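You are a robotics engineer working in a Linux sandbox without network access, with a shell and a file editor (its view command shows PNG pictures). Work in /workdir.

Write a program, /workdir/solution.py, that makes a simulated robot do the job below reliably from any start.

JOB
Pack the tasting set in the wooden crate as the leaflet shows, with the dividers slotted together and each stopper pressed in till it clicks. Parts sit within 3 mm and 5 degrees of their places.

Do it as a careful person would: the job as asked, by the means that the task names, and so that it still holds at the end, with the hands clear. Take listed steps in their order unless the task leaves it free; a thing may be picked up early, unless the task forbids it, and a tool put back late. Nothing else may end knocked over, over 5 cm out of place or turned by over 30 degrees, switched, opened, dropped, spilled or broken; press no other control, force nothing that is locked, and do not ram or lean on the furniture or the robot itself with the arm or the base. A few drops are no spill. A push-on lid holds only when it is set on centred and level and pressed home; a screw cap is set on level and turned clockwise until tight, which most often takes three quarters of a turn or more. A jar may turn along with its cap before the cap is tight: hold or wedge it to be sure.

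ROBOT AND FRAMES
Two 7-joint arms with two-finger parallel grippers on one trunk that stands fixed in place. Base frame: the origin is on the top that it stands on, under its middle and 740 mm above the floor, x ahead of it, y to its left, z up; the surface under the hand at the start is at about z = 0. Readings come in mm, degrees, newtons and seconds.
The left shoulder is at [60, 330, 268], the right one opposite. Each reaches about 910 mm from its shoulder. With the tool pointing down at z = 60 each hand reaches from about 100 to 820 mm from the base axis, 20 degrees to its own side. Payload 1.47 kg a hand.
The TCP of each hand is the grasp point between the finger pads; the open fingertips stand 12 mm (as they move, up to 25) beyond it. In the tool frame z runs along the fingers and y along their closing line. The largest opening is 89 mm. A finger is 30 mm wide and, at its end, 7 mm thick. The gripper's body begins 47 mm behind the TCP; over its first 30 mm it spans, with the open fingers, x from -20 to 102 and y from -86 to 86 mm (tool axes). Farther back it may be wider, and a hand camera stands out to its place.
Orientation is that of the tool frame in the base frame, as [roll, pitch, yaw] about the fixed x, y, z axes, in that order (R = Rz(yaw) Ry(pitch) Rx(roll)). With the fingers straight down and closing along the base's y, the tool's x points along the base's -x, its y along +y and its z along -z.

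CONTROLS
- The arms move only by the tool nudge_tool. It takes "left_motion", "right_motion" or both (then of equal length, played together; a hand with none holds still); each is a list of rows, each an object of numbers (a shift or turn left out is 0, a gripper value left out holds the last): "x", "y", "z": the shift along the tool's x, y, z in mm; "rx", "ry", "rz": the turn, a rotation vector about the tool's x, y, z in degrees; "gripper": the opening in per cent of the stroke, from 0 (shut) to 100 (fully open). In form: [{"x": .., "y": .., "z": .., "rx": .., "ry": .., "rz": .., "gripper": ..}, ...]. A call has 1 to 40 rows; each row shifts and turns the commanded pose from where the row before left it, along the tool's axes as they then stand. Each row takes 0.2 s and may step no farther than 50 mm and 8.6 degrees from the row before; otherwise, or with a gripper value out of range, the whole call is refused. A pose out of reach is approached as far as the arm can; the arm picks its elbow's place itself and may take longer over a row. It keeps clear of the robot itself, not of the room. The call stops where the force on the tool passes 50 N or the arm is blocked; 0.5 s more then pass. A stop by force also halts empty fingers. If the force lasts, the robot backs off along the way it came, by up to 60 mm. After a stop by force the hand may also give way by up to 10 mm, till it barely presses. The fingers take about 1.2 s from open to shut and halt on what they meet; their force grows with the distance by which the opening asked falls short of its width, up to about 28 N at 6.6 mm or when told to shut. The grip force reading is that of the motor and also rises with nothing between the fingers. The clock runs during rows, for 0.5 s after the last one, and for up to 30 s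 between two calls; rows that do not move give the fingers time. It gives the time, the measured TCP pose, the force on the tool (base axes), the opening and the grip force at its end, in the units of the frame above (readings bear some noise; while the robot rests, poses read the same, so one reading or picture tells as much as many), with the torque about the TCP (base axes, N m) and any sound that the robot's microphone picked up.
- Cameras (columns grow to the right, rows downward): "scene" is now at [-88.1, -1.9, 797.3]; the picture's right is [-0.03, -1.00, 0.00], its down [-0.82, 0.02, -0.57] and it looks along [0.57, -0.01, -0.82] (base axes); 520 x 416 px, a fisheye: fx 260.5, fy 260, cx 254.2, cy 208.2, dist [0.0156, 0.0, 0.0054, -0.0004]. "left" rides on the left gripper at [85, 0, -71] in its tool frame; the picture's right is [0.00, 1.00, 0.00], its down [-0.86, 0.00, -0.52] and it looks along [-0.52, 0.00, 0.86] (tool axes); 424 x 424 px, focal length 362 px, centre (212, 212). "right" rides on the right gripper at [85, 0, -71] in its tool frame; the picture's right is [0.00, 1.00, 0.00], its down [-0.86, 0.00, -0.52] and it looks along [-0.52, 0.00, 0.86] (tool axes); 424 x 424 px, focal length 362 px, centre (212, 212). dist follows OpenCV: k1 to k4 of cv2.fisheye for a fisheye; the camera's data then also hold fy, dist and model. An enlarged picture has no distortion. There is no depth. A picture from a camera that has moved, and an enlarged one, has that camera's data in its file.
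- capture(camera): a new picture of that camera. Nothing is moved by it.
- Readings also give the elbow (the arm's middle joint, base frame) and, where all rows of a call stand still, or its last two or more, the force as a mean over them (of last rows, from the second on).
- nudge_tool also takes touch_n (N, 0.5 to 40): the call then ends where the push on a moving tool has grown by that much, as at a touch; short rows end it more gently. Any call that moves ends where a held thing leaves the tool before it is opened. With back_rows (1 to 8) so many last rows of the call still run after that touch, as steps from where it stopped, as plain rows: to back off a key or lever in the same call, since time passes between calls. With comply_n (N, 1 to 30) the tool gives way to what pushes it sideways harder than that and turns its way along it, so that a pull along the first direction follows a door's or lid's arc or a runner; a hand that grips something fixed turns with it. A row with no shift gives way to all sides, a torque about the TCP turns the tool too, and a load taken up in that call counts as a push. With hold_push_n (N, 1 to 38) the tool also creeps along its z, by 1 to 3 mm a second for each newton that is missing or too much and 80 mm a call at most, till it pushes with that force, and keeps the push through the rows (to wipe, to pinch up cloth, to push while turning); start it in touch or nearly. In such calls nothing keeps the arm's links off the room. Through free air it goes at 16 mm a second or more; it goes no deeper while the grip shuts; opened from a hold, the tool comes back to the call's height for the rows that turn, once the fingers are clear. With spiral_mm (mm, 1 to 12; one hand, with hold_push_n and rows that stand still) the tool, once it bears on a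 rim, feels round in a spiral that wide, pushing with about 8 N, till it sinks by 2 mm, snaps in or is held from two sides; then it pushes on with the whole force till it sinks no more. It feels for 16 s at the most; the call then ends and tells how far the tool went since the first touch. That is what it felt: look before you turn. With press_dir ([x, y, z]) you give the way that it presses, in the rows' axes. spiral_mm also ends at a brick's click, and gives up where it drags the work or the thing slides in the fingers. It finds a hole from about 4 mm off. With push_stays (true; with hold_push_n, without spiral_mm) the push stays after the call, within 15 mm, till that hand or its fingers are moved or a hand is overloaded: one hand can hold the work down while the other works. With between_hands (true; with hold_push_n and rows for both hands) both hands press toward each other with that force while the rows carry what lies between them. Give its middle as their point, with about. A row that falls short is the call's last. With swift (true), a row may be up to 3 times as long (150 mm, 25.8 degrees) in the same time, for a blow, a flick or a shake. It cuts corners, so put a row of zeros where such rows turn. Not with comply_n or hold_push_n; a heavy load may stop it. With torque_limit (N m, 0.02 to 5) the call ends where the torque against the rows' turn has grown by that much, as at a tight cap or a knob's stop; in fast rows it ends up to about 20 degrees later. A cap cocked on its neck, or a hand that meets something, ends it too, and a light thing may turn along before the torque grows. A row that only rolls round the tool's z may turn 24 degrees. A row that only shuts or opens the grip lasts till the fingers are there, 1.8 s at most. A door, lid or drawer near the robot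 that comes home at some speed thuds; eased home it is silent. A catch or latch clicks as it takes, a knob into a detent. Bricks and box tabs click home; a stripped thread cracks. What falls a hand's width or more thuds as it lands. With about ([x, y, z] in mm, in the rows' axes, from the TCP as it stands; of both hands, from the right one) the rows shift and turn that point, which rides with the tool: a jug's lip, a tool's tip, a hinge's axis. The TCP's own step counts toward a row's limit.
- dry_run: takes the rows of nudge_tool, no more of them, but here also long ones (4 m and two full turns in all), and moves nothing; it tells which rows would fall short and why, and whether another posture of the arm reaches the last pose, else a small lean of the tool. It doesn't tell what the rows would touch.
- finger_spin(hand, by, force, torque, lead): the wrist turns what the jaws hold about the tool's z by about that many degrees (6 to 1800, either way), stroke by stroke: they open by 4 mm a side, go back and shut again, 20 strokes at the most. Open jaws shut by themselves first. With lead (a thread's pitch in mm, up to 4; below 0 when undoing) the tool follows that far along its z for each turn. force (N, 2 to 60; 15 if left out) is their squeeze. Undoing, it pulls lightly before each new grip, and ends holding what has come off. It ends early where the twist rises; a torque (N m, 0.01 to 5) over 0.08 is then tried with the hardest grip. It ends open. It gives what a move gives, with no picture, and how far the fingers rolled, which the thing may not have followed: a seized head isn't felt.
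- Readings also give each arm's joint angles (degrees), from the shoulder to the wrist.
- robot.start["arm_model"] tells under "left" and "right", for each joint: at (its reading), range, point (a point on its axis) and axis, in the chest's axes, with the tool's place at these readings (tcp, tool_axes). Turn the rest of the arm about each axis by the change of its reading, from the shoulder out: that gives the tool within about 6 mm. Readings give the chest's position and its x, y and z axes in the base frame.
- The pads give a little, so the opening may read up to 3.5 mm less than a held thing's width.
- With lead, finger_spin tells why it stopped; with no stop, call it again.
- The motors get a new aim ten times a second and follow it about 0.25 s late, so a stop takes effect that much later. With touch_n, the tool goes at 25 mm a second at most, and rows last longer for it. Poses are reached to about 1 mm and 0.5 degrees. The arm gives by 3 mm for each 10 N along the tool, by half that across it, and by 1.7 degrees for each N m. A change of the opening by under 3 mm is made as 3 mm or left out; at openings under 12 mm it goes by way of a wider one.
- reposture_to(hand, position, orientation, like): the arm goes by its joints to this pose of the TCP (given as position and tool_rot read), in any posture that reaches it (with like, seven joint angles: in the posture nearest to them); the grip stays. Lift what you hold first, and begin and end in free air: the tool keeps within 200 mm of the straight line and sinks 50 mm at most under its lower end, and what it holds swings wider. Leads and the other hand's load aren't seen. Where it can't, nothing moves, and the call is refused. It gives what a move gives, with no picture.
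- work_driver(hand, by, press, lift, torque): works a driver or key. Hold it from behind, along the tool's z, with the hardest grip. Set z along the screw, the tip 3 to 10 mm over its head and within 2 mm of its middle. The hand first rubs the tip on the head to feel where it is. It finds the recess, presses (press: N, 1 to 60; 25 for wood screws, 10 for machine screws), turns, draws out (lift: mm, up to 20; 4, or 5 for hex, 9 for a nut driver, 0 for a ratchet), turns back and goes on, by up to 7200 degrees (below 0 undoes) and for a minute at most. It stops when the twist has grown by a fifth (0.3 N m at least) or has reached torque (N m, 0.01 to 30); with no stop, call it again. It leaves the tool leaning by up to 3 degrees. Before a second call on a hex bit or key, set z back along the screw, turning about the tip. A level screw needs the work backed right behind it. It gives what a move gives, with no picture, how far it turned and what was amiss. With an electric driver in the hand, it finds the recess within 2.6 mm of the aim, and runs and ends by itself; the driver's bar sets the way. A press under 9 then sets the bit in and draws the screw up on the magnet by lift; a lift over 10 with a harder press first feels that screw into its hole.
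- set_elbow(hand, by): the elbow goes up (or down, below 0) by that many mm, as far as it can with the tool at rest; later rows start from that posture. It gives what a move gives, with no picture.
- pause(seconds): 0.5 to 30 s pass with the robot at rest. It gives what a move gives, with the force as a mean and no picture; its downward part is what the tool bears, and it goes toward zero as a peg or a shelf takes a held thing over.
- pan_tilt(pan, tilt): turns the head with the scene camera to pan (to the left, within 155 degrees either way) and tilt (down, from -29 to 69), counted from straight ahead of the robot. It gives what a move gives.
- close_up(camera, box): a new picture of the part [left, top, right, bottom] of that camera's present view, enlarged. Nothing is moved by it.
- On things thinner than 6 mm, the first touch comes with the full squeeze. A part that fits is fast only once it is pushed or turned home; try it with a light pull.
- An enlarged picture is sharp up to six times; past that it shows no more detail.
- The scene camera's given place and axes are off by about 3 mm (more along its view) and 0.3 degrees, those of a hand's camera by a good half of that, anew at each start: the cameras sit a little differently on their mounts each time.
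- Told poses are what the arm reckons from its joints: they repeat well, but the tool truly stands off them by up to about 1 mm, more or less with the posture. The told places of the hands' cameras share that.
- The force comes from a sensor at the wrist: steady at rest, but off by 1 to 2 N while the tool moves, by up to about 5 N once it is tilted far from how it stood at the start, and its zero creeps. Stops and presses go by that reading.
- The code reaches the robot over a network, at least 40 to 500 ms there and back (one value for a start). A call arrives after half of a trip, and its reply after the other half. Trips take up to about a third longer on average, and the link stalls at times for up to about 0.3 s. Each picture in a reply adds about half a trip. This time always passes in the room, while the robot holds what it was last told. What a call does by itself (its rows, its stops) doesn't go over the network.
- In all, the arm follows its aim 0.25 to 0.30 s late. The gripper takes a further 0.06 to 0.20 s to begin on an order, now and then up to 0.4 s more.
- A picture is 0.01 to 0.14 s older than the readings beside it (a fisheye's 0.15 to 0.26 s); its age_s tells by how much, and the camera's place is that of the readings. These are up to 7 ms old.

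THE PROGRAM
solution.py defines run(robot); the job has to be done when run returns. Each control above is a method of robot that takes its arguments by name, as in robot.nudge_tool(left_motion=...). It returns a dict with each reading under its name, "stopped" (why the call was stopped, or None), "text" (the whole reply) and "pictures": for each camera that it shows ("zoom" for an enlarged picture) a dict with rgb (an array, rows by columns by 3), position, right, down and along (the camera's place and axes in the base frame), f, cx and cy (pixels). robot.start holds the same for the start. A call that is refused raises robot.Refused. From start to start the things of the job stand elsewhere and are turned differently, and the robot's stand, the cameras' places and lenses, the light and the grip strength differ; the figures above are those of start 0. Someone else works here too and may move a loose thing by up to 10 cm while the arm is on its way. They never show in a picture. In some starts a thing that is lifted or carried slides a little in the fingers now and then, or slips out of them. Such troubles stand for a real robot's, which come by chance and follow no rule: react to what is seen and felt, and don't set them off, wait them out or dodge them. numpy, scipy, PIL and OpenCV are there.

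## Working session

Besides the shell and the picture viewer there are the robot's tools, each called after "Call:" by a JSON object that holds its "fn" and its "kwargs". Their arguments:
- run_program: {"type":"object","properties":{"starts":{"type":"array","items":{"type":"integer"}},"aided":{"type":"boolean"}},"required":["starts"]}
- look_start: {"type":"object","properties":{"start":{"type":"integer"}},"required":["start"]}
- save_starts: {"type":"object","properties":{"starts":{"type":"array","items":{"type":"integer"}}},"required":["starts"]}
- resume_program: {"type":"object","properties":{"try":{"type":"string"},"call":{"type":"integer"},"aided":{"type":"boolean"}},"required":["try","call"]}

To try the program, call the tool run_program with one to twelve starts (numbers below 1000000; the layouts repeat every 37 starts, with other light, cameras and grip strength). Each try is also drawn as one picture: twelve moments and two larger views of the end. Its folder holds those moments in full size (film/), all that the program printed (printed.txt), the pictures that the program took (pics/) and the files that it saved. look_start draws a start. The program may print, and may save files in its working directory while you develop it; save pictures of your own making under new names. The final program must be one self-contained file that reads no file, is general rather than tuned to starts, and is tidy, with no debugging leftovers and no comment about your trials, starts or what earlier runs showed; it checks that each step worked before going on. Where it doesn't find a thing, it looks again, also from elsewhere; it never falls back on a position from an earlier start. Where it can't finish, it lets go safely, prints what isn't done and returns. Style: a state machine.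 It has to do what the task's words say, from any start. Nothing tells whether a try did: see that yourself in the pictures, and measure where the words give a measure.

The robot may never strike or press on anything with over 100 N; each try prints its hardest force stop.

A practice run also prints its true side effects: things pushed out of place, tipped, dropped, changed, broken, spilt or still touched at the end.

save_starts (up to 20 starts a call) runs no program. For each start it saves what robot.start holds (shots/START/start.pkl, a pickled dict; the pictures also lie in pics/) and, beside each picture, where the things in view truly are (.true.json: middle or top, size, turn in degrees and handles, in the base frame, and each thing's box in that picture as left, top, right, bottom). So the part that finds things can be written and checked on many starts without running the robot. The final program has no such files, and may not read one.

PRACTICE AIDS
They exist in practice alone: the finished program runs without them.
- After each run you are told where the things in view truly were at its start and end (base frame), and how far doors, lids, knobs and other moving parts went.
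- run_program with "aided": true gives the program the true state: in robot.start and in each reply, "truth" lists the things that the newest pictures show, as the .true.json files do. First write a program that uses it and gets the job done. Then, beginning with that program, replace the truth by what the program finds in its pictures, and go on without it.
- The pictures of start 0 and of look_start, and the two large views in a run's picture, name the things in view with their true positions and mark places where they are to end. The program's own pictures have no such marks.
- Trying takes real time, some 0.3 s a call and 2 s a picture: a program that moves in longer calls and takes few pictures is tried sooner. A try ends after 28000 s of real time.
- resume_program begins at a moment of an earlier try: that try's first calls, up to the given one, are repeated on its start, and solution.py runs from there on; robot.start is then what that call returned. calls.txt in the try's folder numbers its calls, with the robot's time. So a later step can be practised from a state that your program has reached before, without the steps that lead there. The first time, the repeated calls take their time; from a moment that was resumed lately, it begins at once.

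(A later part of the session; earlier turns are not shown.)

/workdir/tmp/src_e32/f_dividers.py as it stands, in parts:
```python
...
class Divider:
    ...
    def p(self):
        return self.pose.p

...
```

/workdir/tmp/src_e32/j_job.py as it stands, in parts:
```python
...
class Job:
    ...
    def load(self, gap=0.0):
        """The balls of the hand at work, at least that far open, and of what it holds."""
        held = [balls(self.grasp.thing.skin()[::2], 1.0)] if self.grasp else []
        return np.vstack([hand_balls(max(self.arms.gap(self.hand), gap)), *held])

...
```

```bash
cd /workdir; cat devtail.py | cut -c1-220; cat build.py; cat tmp/h3.py | cut -c1-200
```

```text
import pickle, time, traceback
np.set_printoptions(precision=1,suppress=True,linewidth=200)
class Rec:
    def __init__(s,robot):
        s.r=robot; s.start=robot.start; s.Refused=robot.Refused; s.calls=[]; s.truth=None; s.clock=0; s.f=open('log.txt','w'); s.wall=0
        if 'left' not in (s.start.get('pictures') or {}): s.start=dict(s.start,pictures={c:robot.capture(camera=c)['pictures'][c] for c in ('scene','left','right')})
        s.first=s.strip(s.start,True)
    def strip(s,r,keep=False):
        r=dict(r)
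        if r.get('pictures') and not keep: r['pictures']={k:{a:b for a,b in v.items() if a!='rgb'} for k,v in r['pictures'].items()}
        return r
    def log(s,*a): print('%d/%.0f'%(len(s.calls),s.clock),*a,file=s.f,flush=True)
    def __getattr__(s,name):
        def call(**kw):
            try: r=getattr(s.r,name)(**kw)
            except s.Refused as e:
                s.calls.append((name,kw,str(e))); s.log('REFUSED',name,e); raise
            s.calls.append((name,kw,s.strip(r))); s.clock=r.get('clock',s.clock)
            if r.get('truth'): s.truth=r['truth']
            if name=='dry_run' and 'every row is in reach' not in r['text']: s.log('  DRY',r['text'][:300].replace('\n',' '))
            if name=='reposture_to': s.log('  REPOSTURE',kw['hand'])
            if 'heard' in r.get('text',''): s.log('  ',[l for l in r['text'].split('\n') if 'heard' in l])
            return r
        return call
LAST=[0]
def instrument(rec,job):
    G=globals()
    def near(x):
        name=str(x).replace('glass','shot glass')
        p=x.p+(22.5*Z if isinstance(x,Divider) else 0)
        c=[t for t in rec.truth or [] if t['name']==name]
        if not c: return ''
        t=min(c,key=lambda t:dist(t['centre'],p)); return 'err %s tilt %s'%(p-t['centre'],t.get('tilt'))
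    def d(x): return '%s %s'%(x,x.p)+(' yaw %.1f'%np.degrees(x.pose.yaw) if isinstance(x,Divider) else ' ax %s'%np.round(x.axis,2).tolist())
    def hook(owner,name,after):
        f=owner[name] if isinstance(owner,dict) else getattr(owner,name); f=getattr(f,'orig',f)
        def g(*a,**k):
            r=f(*a,**k); after(r,*a,**k); return r
        g.__name__=name; g.orig=f
        if isinstance(owner,dict): owner[name]=g
        else: setattr(owner,name,g)
    def state(name):
        f=getattr(job,name)
        def g():
            rec.log('STATE',name,'cpu %.0f'%time.process_time())
            if OPT.get('stop')==name: return None
            if name=='recover' and job.troubles>OPT.get('most',4): return None
            try: return f()
            except Trouble as e: rec.log('TROUBLE',name,e); raise
        g.__name__=name; setattr(job,name,g)
    for n in 'begin survey take_stock find_rack find_fallen hand_over withdraw choose take carry seat_divider seat_solid seat_stopper set_down drag push centre tamp_divider press_stopper review recover'.split():
        if hasattr(job,n): state(n)
    import sys
    caller=lambda: sys._getframe(3).f_code.co_name
    hook(G,'fit_crate',lambda r,*a,**k: (r[1]<0.4 or caller()!='sight_crate' or any(dist(t['centre'][:2],r[0].p[:2])>1.3 for t in rec.truth or [] if 'crate' in t['name'])) and rec.log('  crate',caller(),r[0].p[:2],'%.1f 
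    hook(G,'find_mat',lambda r,*a,**k: rec.log('  mat',r[0].p[:2],'q%.2f'%r[1]))
    DV=[]; hook(G,'fit_divider',lambda r,*a,**k: DV.append(round(r[1],2)))
    hook(job,'find_again',lambda r,x: isinstance(x,Divider) and not x.fallen and rec.log('  div',d(r),'q',DV[-2:],near(r)))
    hook(G,'find_dividers',lambda r,*a,**k: rec.log('  rack',[d(x) for x in r]))
    hook(G,'fit_solid',lambda r,v,x,*a,**k: not LAST.__setitem__(0,r[1]) and caller() not in ('settle','sight_packed') and caller()!='sight_grasp' and sys._getframe(3).f_code.co_name!='take_stock' and rec.log('  fit',cal
    hook(job,'identify',lambda r,v,sure,*a: rec.log('  identify',len(v),'views; unseen',[(s.name,c) for s,c in job.world.unseen()],*['\n      %s q%.2f %s'%(d(x),x.fit,near(x)) for x in job.world.loose if x not in sure]))
    def dv(x): return '%s mid %s tilt %.0f along %s %s'%(x,x.middle,np.degrees(np.arccos(x.pose.R[2,2])),x.pose.R[:,0].round(2).tolist(),min(['%05.1f true %s tilt %s'%(dist(t['centre'],x.middle),t['centre'],t.get('tilt')
    hook(G,'search_fallen',lambda r,*a: rec.log('  fallen',dv(r[0]),'q%.2f'%r[1]))
    hook(G,'fit_fallen',lambda r,v,x,*a: caller()!='max' and sys._getframe(2).f_code.co_name!='<genexpr>' and rec.log('  refit',dv(r[0]),'by',r[0].middle-x.middle,'%.0fdeg q%.2f'%(np.degrees(x.pose.angle_to(r[0].pose)),r
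    def rescue(p,thing,goal): rec.log('  rescue',p and '%s w%.0f c%.0f/%.0f/%.0f tool %s z %s way %s'%(p.hand,p.grasp.width,p.grasp.cost,p.pick.cost,p.put.cost,p.pick.pose.p,p.pick.pose.R[:,2].round(2).tolist(),p.pick.wa
    hook(job.planner,'rescue_plan',rescue); hook(job.planner,'push_plan',rescue)
    hook(job,'feel_along',lambda r,*a: sys._getframe(2).f_code.co_name=='seize' and rec.log('  felt %.1f'%r))
    if OPT.get('drop'): exec('dropper(rec,job)',G,dict(rec=rec,job=job))
    def plan(p,thing,stages):
        rec.log('  plan',d(thing),p and '%s b%.0f w%.0f c%.0f/%.0f/%.0f lean %.0f/%.0f way %s to %s'%(p.hand,0 if isinstance(thing,Divider) else np.degrees(math.atan2(p.grasp.thing.axis[0],-p.grasp.thing.axis[2])),p.gras
    hook(job.planner,'best_plan',plan)
    hook(job.planner,'drag_plan',lambda p,t: plan(p,t,0))
    hook(job.planner,'route',lambda r,h,g,*a: r is None and rec.log('  NO ROUTE',job.arms.tool(h).p,g.p))
    def trav(r,pose,q=None,*a,**k):
        h=job.hand; q=posture(h,pose.p,pose.R)[0] if q is None else q; e=np.degrees(job.arms.joints(h)-q)
        if not r: rec.log('  NO WAY',pose.p)
        elif dist(forward(h,q)[2][3],job.arms.readings[h+'_elbow'])>70 or abs(e[6])>60: rec.log('  drift',h,e.round(),np.degrees(q).round())
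    hook(job,'try_travel',trav)
    hook(job,'lower',lambda r,*a,**k: rec.log('  lower %.1f'%r,'xy',(job.arms.tool(job.hand).p-a[0].pose.p)[:2],'F',job.arms.readings[job.hand+'_wrist_force']))
    hook(job.arms,'shift',lambda r,h,s: s and caller() in ('seat','press_stopper') and rec.log('  shift',s[0],job.arms.tool(h).p,'F',job.arms.force(h)))
    hook(job,'sink_to',lambda r,*a: caller()=='seat' and rec.log('  sink %.1f'%r))
    def inhand(r,v):
        if job.grasp and not job.grasp.edgewise:
            x=job.grasp.thing.moved(job.arms.tool(job.hand)); ch=dist(job.grasp.thing.p,job.plan.grasp.thing.p)
            c=[t for t in rec.truth or [] if t['name']==str(x).replace('glass','shot glass')]; p=x.p+(22.5*Z if isinstance(x,Divider) else 0)
            e=min([dist(t['centre'],p) for t in c]+[99])
            if ch>2.5 or 2.5<e<25: rec.log('  HELD',d(x),'changed %.1f'%ch,near(x),'gap',job.arms.gap(job.hand))
    hook(job,'sight_grasp',inhand)
    hook(job.arms,'grip',lambda r,h,g: g==0 and rec.log('  gap',job.arms.gap(h)))
    hook(job,'sight_packed',lambda r,v,p: rec.log('  offset',p,(r.p-p.p)[:2],'q%.2f'%LAST[0],near(r.moved(job.world.crate))) if r else rec.log('  UNSEEN',p,len(v),'views q%.2f'%LAST[0]))
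def dropper(rec,job):
    nth,kind=OPT['drop'][min(OPT['drop'],key=lambda x:abs(x-rec.start['left_position'][0]))]; count=[0]; carry=job.carry; choose=job.choose
    def c():
        count[0]+=job.tries['seat',job.place]==0 and job.is_at(job.plan.pick.above)
        if count[0]!=nth: return carry()
        count[0]=99; a=job.arms; h=job.hand; t=a.tool(h); rec.log('DROP',nth,kind)
        if kind[0]=='rack': a.move(h,[t.shifted([kind[1],0,0]),Pose(t.p+[kind[1],0,kind[2]-70],turn(rad(kind[3])*Y)@t.R)],15.)
        else:
            put=job.put_station().above; mid=t.towards(put,kind[1]).shifted([kind[2],0,0]); mid=Pose(mid.p,about_z(rad(kind[5] if len(kind)>5 else 0))@turn(rad(kind[3])*job.grasp.thing.moved(mid).pose.R[:,0])@mid.R)
            a.move(h,[t.at_height(160),mid.at_height(160),mid.at_height(kind[4])])
        a.grip(h,60); a.move(h,[a.tool(h).at_height(170)]); a.grip(h,0); raise Trouble('dropped')
    def ch(): return choose() if len(job.world.seated)<max(nth,OPT.get('upto',0)) or job.world.missing_lengths() or any(d.fallen for d in job.world.dividers) else None
    c.__name__='carry'; ch.__name__='choose'; job.carry=c; job.choose=ch
def run(robot):
    rec=Rec(robot); job=Job(rec); instrument(rec,job)
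    try: job.run()
    except Exception: traceback.print_exc(); rec.log(traceback.format_exc())
    finally:
        if not OPT.get('replay'): pickle.dump((rec.first,rec.calls),open('calls.pkl','wb'))
        print('calls',len(rec.calls),'clock',rec.clock,'cpu %.0f'%time.process_time())
"build.py [final] [KEY=VALUE ...]"
import sys,glob
s=''.join(open(f).read().rstrip('\n')+'\n' for f in sorted(glob.glob('/workdir/src/*.py')))
import re
s=re.sub(r'\n+(# -{60,})',r'\n\n\n\1',s)
if 'final' not in sys.argv:
    s+='\n\nOPT=dict(%s)\n'%','.join(a for a in sys.argv[1:] if '=' in a)+open('/workdir/devtail.py').read()
open('/workdir/solution.py','w').write(s); compile(s,'solution.py','exec'); print(len(s.splitlines()),'lines')
import sys,json,time
exec(open('/workdir/dev.py').read())
def mk(v):
    x=View(dict(rgb=v['rgb'],position=v['p'],right=v['R'][:,0],down=v['R'][:,1],along=v['R'][:,2],f=v['f'],cx=v['centre'][0],cy=v['centre'][1]),v['cast']); x.free=v['free'].astype(np.float32); return 
def load_sv(f):
    d=pickle.load(open(f,'rb')); job=Job.__new__(Job); job.world=w=World()
    for k,v in d['world'].items(): setattr(w,k,Pose(*v))
    lay=int(f.split('start')[1][:-4])%37; T=list(d['truth'])
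    for j in glob.glob('/workdir/shots/%d/pics/*.true.json'%lay):
        t=json.load(open(j)); T+=t if isinstance(t,list) else t.get('things',[])
    U=[]
    for t in T:
        if ('bottle' in t['name'] or 'glass' in t['name']) and all(dist(t['centre'],u['centre'])>8 for u in U): U.append(t)
    return job,[mk(v) for v in d['views']],U
if __name__=='__main__':
    n=0; t0=time.process_time(); low=0
    for f in sorted(glob.glob('/workdir/tmp/sv/*.pkl'))[int(sys.argv[1])::2]:
        job,views,T=load_sv(f); job.identify(views,[]); L=job.world.loose; n+=1; s=''
        for t in T:
            name=t['name'].replace('shot ',''); c=[x for x in L if str(x)==name]; x=min(c,key=lambda x:dist(x.p,t['centre'])) if c else None
            if x is None or dist(x.p,t['centre'])>7 or abs(np.degrees(x.tilt)-t.get('tilt',0))>15: s+=' [%s %s t%s: %s]'%(name,t['centre'],t.get('tilt'),x and '%.0f off t%.0f q%.2f'%(dist(x.p,t['centr
        low+=sum(x.fit<GOOD_FIT for x in L if x.shape is not STOPPER)
        if s or job.world.unseen(): print(f[15:-4],[(a.name,b) for a,b in job.world.unseen()],s)
    print(n,'sets cpu %.0f'%(time.process_time()-t0),'low',low)
```

```bash
cd /workdir; cat > tmp/rp.py <<'E'
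import pickle,numpy as np,glob,re,sys
np.set_printoptions(precision=0,suppress=True,linewidth=200)
for f in sorted(glob.glob('runs/0%s*/calls.pkl'%sys.argv[1])):
    try: s,c=pickle.load(open(f,'rb'))
    except Exception as e: continue
    last=s; n=0
    for i,(name,k,r) in enumerate(c):
        if isinstance(r,dict):
            for l in r['text'].split('\n'):
                if 'lean' in l and name!='dry_run' or 'ram' in l.split() or 'struck' in l or 'bump' in l: print('   !!',f[5:18],i,name,l[:150])
        if name=='reposture_to':
            h=k['hand']; p=np.array(last[h+'_position']); sh=np.array([60,330 if h=='left' else -330]); rad=np.hypot(*(p[:2]-sh))
            parked=abs(p[1])>740
            dq=np.array(k['like'])-np.array(last[h+'_joint angles'])
            gap=last[h+'_finger_gap']; load=last[h+'_finger_force']>10 and gap>1
            if (not parked or load) and n<4: n+=1; print(f[5:18],i,h,p,'r%.0f'%rad,'dq',dq,'LOAD'*int(load),'refused' if isinstance(r,str) else r['stopped'] or '')
        if isinstance(r,dict) and 'left_position' in r: last=r
E
python3 tmp/rp.py 3[0-9] | cut -c1-190;python3 tmp/rp.py 40 | cut -c1-190
```

```text
030_start0/ca 196 left [344. 426. 290.] r300 dq [  71.   15.  -56.  -25.  167. -153. -162.]  
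030_start0/ca 219 left [342. 432. 290.] r300 dq [ -73.  -12.   43.   25. -142.  128.  137.]  refused
030_start0/ca 223 left [398. 453. 340.] r360 dq [ -87.   -7.   58.   29. -144.  136.  145.]  
030_start0/ca 292 left [345. 424. 290.] r300 dq [  65.   16.  -52.  -24.  169. -154.  195.]  
030_start13/c 198 left [359. 346. 290.] r300 dq [  75.   15.  -59.  -25.  165. -153.  199.]  
030_start18/c 207 left [355. 277. 290.] r300 dq [  94.   14.  -73.  -24.  155. -154.  210.]  
030_start19/c 189 left [355. 277. 290.] r300 dq [  98.   15.  -76.  -25.  154. -154.  211.]  
030_start19/c 229 left [295. 143. 290.] r300 dq [ -98.    1.   66.   23. -147.  160. -222.]  
030_start19/c 372 right [ 150. -760.  350.] r439 dq [-23.   1.  21.  -0.   3.  -0.  -2.] LOAD 
030_start2/ca 74 right [ 20. -86. 290.] r247 dq [ 14.   1. -10.  -0.  -7.   1.   8.]  
030_start2/ca 77 right [ 19. -86. 290.] r247 dq [ 2.  0. -1.  0. -1.  0.  1.]  
030_start2/ca 79 right [ 19. -86. 290.] r247 dq [ 2.  0. -1.  0. -1.  0.  1.]  
030_start2/ca 81 right [ 19. -86. 290.] r247 dq [ 2.  0. -1.  0. -1.  0.  1.]  
030_start20/c 193 left [350. 408. 290.] r300 dq [  82.   14.  -64.  -25.  161. -153. -157.]  
030_start20/c 215 left [347. 419. 290.] r300 dq [ -71.  -13.   39.   24. -138.  122.  133.]  
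030_start20/c 357 left [299. 512. 290.] r300 dq [ 105.   17.  -82.  -24.  149. -153. -144.]  
030_start20/c 403 left [229.  83. 290.] r300 dq [ -41.  -24.   19.   26. -133.   80. -227.]  
030_start22/c 66 right [  75. -480.  290.] r151 dq [-21.   3.  11.  -0.   9.   0. -16.]  
030_start22/c 249 right [  76. -479.  290.] r150 dq [-15.   2.   8.  -0.   6.   1. -12.]  
030_start22/c 375 right [  75. -479.  290.] r150 dq [-22.   3.  11.  -0.   9.   0. -16.]  
033_start13/c 6 left [360. 347. 290.] r300 dq [ -87.   -5.   52.   23. -140.  143. -229.]  
034_start18/c 19 left [347. 240. 290.] r301 dq [-116.  -22.   89.   23. -144.  154.  136.]  
035_start101/ 204 left [355. 276. 291.] r300 dq [  97.   14.  -75.  -25.  154. -154.  210.]  
035_start101/ 247 left [296. 144. 290.] r301 dq [ -98.    1.   66.   23. -147.  160. -222.]  
035_start101/ 941 right [ 360. -313.  290.] r300 dq [ 120.    2. -100.  -22.  160. -176. -153.]  
035_start101/ 984 right [ 300. -150.  290.] r300 dq [-111.   23.   76.   23. -145.  176.  138.]  
035_start102/ 196 left [350. 407. 290.] r300 dq [ 100.   14.  -77.  -24.  153. -154. -148.]  
035_start102/ 242 left [303. 155. 290.] r299 dq [ -88.  -10.   67.   24. -157.  155.  151.]  
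035_start103/ 201 left [344. 427. 290.] r300 dq [  73.   15.  -58.  -25.  166. -153. -161.]  
035_start103/ 290 left [296. 146. 290.] r299 dq [ -92.   -6.   67.   24. -153.  157.  147.]  
035_start103/ 954 right [374.  45. 291.] r489 dq [-101.   23.   90.    1.   21.   -4.  -16.]  
035_start104/ 203 left [350. 406. 290.] r300 dq [  94.   14.  -73.  -25.  156. -153. -151.]  
035_start104/ 254 left [331. 203. 290.] r300 dq [ -89.  -10.   67.   24. -157.  155.  151.]  
035_start104/ 493 right [ 498. -371.  290.] r440 dq [-4.  0.  3. -0.  1.  0. -0.]  
035_start105/ 201 left [360. 346. 290.] r300 dq [  77.   15.  -61.  -25.  164. -153.  200.]  
035_start105/ 283 left [274. 121. 290.] r300 dq [ -93.   -5.   67.   23. -152.  157. -216.]  refused
035_start105/ 289 left [318.  78. 340.] r360 dq [-117.    7.   86.   28. -150.  172. -211.]  
035_start105/ 499 right [ 314. -488.  290.] r300 dq [ 104.  -30.  -66.  -22.  145. -181. -135.]  
035_start107/ 1421 right [ 150. -761.  350.] r440 dq [-63.   7.  55.   0.  12.  -1. -10.] LOAD 
035_start107/ 1470 left [360. 344. 290.] r301 dq [ 106.   15.  -82.  -24.  150. -154. -145.]  
035_start107/ 1521 left [318. 176. 290.] r300 dq [ -89.  -10.   67.   24. -156.  155.  150.]  
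035_start109/ 191 left [355. 277. 290.] r300 dq [  97.   14.  -75.  -25.  154. -154.  211.]  
035_start109/ 233 left [295. 143. 290.] r300 dq [ -97.    1.   66.   22. -147.  160. -222.]  
035_start109/ 883 right [ 150. -760.  350.] r440 dq [-60.   6.  53.   0.  11.  -1.  -9.] LOAD 
035_start95/c 609 right [ 558. -365.  290.] r499 dq [ 1.  0. -1.  0.  0. -0. -0.] LOAD 
035_start95/c 1196 left [ 280. -236.  150.] r608 dq [ 49. -48. -94. -13.  76. -13. -35.] LOAD 
035_start95/c 1209 left [-130.  750.  330.] r460 dq [-85.  15.  74.   1.  18.  -3. -14.] LOAD 
035_start95/c 1420 right [ 359. -349.  291.] r300 dq [ 103.   18.  -81.  -25.  153. -154. -148.]  
037_start112/ 214 left [355. 275. 290.] r300 dq [  96.   14.  -74.  -25.  155. -154.  210.]  
037_start112/ 260 left [296. 144. 290.] r300 dq [ -87.  -11.   67.   24. -157.  154. -208.]  
037_start117/ 225 left [344. 428. 290.] r300 dq [  74.   14.  -58.  -25.  165. -154. -160.]  
037_start117/ 322 left [296. 145. 290.] r300 dq [ -85.  -14.   66.   24. -159.  153.  154.]  
037_start118/ 210 left [350. 408. 290.] r300 dq [  93.   13.  -73.  -24.  156. -154. -151.]  
037_start118/ 254 left [331. 202. 290.] r300 dq [ -88.  -11.   67.   24. -157.  155.  151.]  
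037_start118/ 466 right [419. 217. 291.] r654 dq [ 1.  0. -3. -0.  2.  0. -1.]  
037_start118/ 468 right [420. 217. 291.] r655 dq [ 1.  0. -3. -0.  2.  0. -1.]  
037_start119/ 199 left [360. 344. 290.] r300 dq [  83.   14.  -65.  -25.  160. -153.  205.]  
037_start119/ 238 left [314. 170. 290.] r300 dq [ -88.  -10.   66.   24. -156.  154. -209.]  
037_start119/ 871 right [364.  -6. 290.] r444 dq [10.  0. -9. -0. -1.  0.  1.]  
037_start119/ 874 right [364.  -6. 290.] r444 dq [ 2.  0. -2. -0. -0.  0.  0.]  
037_start126/ 200 left [355. 278. 290.] r300 dq [  95.   14.  -74.  -25.  155. -154.  210.]  
037_start126/ 244 left [295. 143. 290.] r300 dq [ -88.  -11.   67.   24. -157.  154. -208.]  
037_start126/ 497 right [ 272. -542.  291.] r300 dq [  65.   15.  -51.  -25.  169. -154.  196.]  
037_start126/ 531 right [ 360. -312.  290.] r300 dq [ -88.  -11.   67.   24. -157.  154.  152.]  
037_start138/ 194 left [355. 277. 290.] r300 dq [  97.   14.  -76.  -24.  154. -154.  211.]  
037_start138/ 240 left [295. 143. 290.] r300 dq [ -88.  -12.   67.   24. -158.  154. -208.]  
037_start138/ 996 right [ 359. -321.  290.] r299 dq [  87.   13.  -68.  -25.  158. -154. -153.]  
037_start138/ 1025 right [ 357. -291.  290.] r300 dq [ -85.  -13.   66.   24. -159.  153.  154.]  
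037_start142/ 200 left [359. 346. 290.] r300 dq [  78.   14.  -61.  -25.  163. -154.  202.]  
037_start142/ 279 left [274. 120. 290.] r300 dq [ -89.  -10.   67.   24. -156.  155. -210.]  
037_start146/ 263 left [355. 276. 290.] r300 dq [  94.   14.  -73.  -25.  155. -154.  210.]  
037_start146/ 308 left [294. 142. 290.] r301 dq [ -88.  -11.   67.   24. -157.  154. -208.]  
038_start165/ 196 left [355. 276. 290.] r300 dq [  97.   14.  -75.  -25.  154. -154.  211.]  
038_start165/ 239 left [294. 143. 290.] r300 dq [ -88.  -12.   67.   24. -158.  154. -208.]  
038_start166/ 194 left [355. 277. 290.] r300 dq [  98.   14.  -77.  -25.  154. -154.  212.]  
038_start166/ 240 left [294. 143. 290.] r300 dq [ -88.  -12.   67.   24. -157.  154. -208.]  
038_start166/ 474 right [ 287. -526.  290.] r300 dq [  60.   16.  -47.  -24.  172. -155. -167.]  
038_start166/ 507 right [ 271. -542.  290.] r300 dq [ -86.  -13.   67.   24. -158.  154.  153.]  
038_start167/ 340 left [355. 278. 290.] r300 dq [  86.   14.  -67.  -25.  159. -153.  206.]  
038_start167/ 381 left [295. 143. 290.] r300 dq [ -88.  -11.   67.   24. -157.  154. -208.]  
038_start167/ 1054 right [ 272. -118.  290.] r300 dq [ 113.   16.  -87.  -24.  147. -156. -141.]  
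038_start167/ 1058 right [ 272. -118.  290.] r300 dq [ -86.  -13.   67.   25. -159.  154.  154.]  
038_start168/ 254 left [350. 408. 289.] r300 dq [  82.   13.  -64.  -25.  161. -154. -156.]  
038_start168/ 301 left [331. 202. 290.] r300 dq [ -88.  -10.   66.   24. -156.  154.  151.]  
038_start168/ 472 right [ 282. -128.  289.] r300 dq [  97.   14.  -76.  -24.  154. -154.  211.]  
038_start168/ 508 right [ 529. -401.  290.] r474 dq [-152.   40.  121.   39. -146.  166.  160.]  
038_start170/ 602 right [419.  14. 291.] r497 dq [ 14.   0. -15.  -0.   1.  -0.  -1.]  
038_start170/ 608 right [ 272. -542.  290.] r300 dq [  64.   15.  -50.  -24.  169. -155.  195.]  
038_start170/ 621 right [ 272. -542.  290.] r300 dq [ -83.  -15.   66.   25. -161.  153. -203.]  
038_start170/ 1027 right [ 330. -200.  290.] r300 dq [ 112.   14.  -85.  -24.  146. -156. -140.]  
038_start171/ 197 left [360. 343. 290.] r300 dq [  80.   13.  -62.  -24.  162. -154.  203.]  
038_start171/ 246 left [313. 170. 290.] r299 dq [ -88.  -10.   67.   24. -157.  154. -209.]  
038_start172/ 194 left [359. 346. 290.] r300 dq [  78.   14.  -61.  -25.  163. -154.  202.]  
038_start172/ 274 left [274. 119. 289.] r301 dq [ -88.  -10.   67.   24. -157.  154. -209.]  
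   !! 038_start172/ 831 reposture_to the right upper arm leant on something, up to 6 N
038_start172/ 831 right [   8. -195.  290.] r145 dq [274.  38.  47.   4.  18. -16. -67.] LOAD 
038_start172/ 961 right [ 355. -272.  290.] r300 dq [ -47.  -28.   42.   26. -175.  150. -186.]  
038_start173/ 205 left [360. 341. 290.] r300 dq [  81.   13.  -63.  -25.  161. -154.  203.]  
038_start173/ 223 left [360. 340. 290.] r300 dq [ -86.  -13.   67.   25. -159.  154. -206.]  
039_start174/ 201 left [356. 276. 290.] r301 dq [  97.   14.  -76.  -24.  154. -154.  211.]  
039_start174/ 248 left [294. 143. 290.] r300 dq [ -88.  -11.   67.   24. -157.  154. -208.]  
039_start176/ 189 left [350. 407. 290.] r300 dq [  99.   14.  -77.  -25.  153. -154. -148.]  
039_start176/ 232 left [302. 153. 290.] r299 dq [ -88.  -11.   67.   24. -158.  154.  152.]  
039_start177/ 203 left [344. 428. 290.] r300 dq [  74.   14.  -58.  -24.  165. -154. -160.]  
039_start177/ 287 left [296. 146. 290.] r300 dq [ -92.   -7.   67.   24. -154.  156.  147.]  
039_start177/ 809 right [259.  45. 290.] r424 dq [ 25.   1. -23.  -0.  -5.  -0.   4.]  
039_start177/ 811 right [259.  45. 290.] r425 dq [ 3.  0. -2. -0. -0.  0.  0.]  
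039_start179/ 197 left [360. 346. 290.] r300 dq [  79.   13.  -61.  -24.  162. -154.  203.]  
039_start179/ 279 left [274. 120. 290.] r300 dq [ -87.  -12.   67.   25. -158.  154. -207.]  
039_start179/ 888 right [373.  -4. 291.] r452 dq [ 28.   1. -27.   0.  -3.  -0.   2.]  
039_start179/ 891 right [374.  -5. 290.] r452 dq [ 3.  0. -3. -0. -0.  0.  0.]  
039_start180/ 221 left [356. 277. 290.] r300 dq [  95.   14.  -74.  -25.  155. -154.  210.]  
039_start180/ 266 left [296. 144. 289.] r301 dq [ -88.  -11.   67.   24. -157.  154. -208.]  
039_start182/ 220 left [355. 277. 290.] r300 dq [  97.   14.  -75.  -25.  154. -154.  211.]  
039_start182/ 268 left [295. 144. 290.] r300 dq [ -88.  -11.   67.   25. -158.  154. -207.]  
039_start184/ 195 left [350. 406. 290.] r300 dq [  83.   14.  -64.  -25.  161. -154. -156.]  
039_start184/ 236 left [331. 203. 290.] r300 dq [ -89.  -11.   67.   24. -156.  155.  151.]  
039_start210/ 215 left [360. 343. 290.] r300 dq [  81.   14.  -64.  -25.  161. -153.  204.]  
039_start210/ 267 left [314. 171. 290.] r300 dq [ -88.  -11.   67.   24. -157.  154. -209.]  
040_start185/ 183 left [344. 427. 290.] r300 dq [  77.   14.  -60.  -24.  163. -154. -159.]  
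040_start185/ 269 left [295. 145. 290.] r299 dq [ -92.   -7.   67.   24. -154.  156.  147.]  
040_start185/ 955 right [  15. -160.  289.] r176 dq [279.  28.  48.   5.  17. -24. -54.] LOAD refused
   !! 040_start185/ 958 reposture_to the right upper arm leant on something, up to 11 N
040_start185/ 958 right [  15. -161.  291.] r175 dq [279.  28.  48.   5.  17. -24. -54.] LOAD stopped (right hand): the held thing left the tool; the commanded pose is now the measured one
040_start187/ 75 right [ 20. -85. 290.] r248 dq [ 16.   2. -11.  -0.  -8.   1.   9.]  
040_start187/ 77 right [ 20. -85. 290.] r248 dq [ 2.  0. -2. -0. -1.  0.  1.]  
040_start187/ 79 right [ 20. -85. 290.] r248 dq [ 2.  0. -2. -0. -1.  0.  1.]  
040_start187/ 81 right [ 20. -85. 290.] r248 dq [ 2.  0. -2. -0. -1.  0.  1.]  
040_start188/ 191 left [355. 278. 290.] r300 dq [ 100.   14.  -78.  -25.  153. -154.  213.]  
040_start188/ 241 left [294. 143. 290.] r299 dq [ -88.  -11.   67.   24. -157.  154. -209.]  
040_start188/ 870 right [ 272. -118.  290.] r300 dq [ 102.   14.  -79.  -24.  152. -154. -146.]  
040_start188/ 874 right [ 272. -118.  290.] r300 dq [ -86.  -13.   67.   25. -159.  153.  154.]  
040_start189/ 392 right [ 273. -542.  290.] r300 dq [  81.   13.  -63.  -25.  161. -153.  204.]  
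040_start189/ 412 right [ 273. -542.  290.] r300 dq [ -72.  -23.   62.   26. -168.  151.  166.]  
040_start189/ 937 right [ 360. -336.  290.] r300 dq [  74.   14.  -58.  -24.  165. -154.  200.]  
040_start189/ 970 right [ 315. -173.  290.] r300 dq [ -89.  -10.   67.   24. -156.  155. -210.]  
040_start190/ 205 left [350. 406. 290.] r300 dq [  82.   13.  -64.  -25.  161. -154. -156.]  
040_start190/ 253 left [332. 204. 290.] r300 dq [ -88.  -11.   67.   24. -157.  154.  152.]  
040_start190/ 1308 right [368.  48. 290.] r488 dq [ 23.  -0. -23.  -0.   1.   0.  -1.]  
040_start190/ 1311 right [368.  48. 290.] r488 dq [ 23.  -0. -23.  -0.   1.   0.  -1.]  
040_start194/ 187 left [360. 342. 290.] r300 dq [  85.   14.  -66.  -25.  160. -153.  205.]  
040_start194/ 231 left [314. 169. 290.] r300 dq [ -88.  -11.   67.   24. -157.  154. -209.]  
040_start194/ 392 right [ 559. -270.  290.] r502 dq [ 6. -0. -7. -0.  2.  0. -1.] LOAD 
040_start195/ 199 left [360. 346. 290.] r300 dq [  77.   14.  -60.  -25.  163. -153.  202.]  
040_start195/ 279 left [276. 121. 290.] r300 dq [ -88.  -11.   67.   24. -157.  154. -208.]  
040_start195/ 923 right [259.  54. 290.] r433 dq [ 55.   5. -50.   0. -12.  -1.  10.]  
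040_start195/ 1010 right [ 352. -262.  290.] r300 dq [ -41.  -29.   37.   26. -176.  150. -185.]  
040_start196/ 209 left [355. 278. 290.] r300 dq [  94.   14.  -73.  -25.  155. -154.  210.]  
040_start196/ 251 left [294. 143. 290.] r300 dq [ -88.  -12.   67.   24. -158.  154. -208.]  
```

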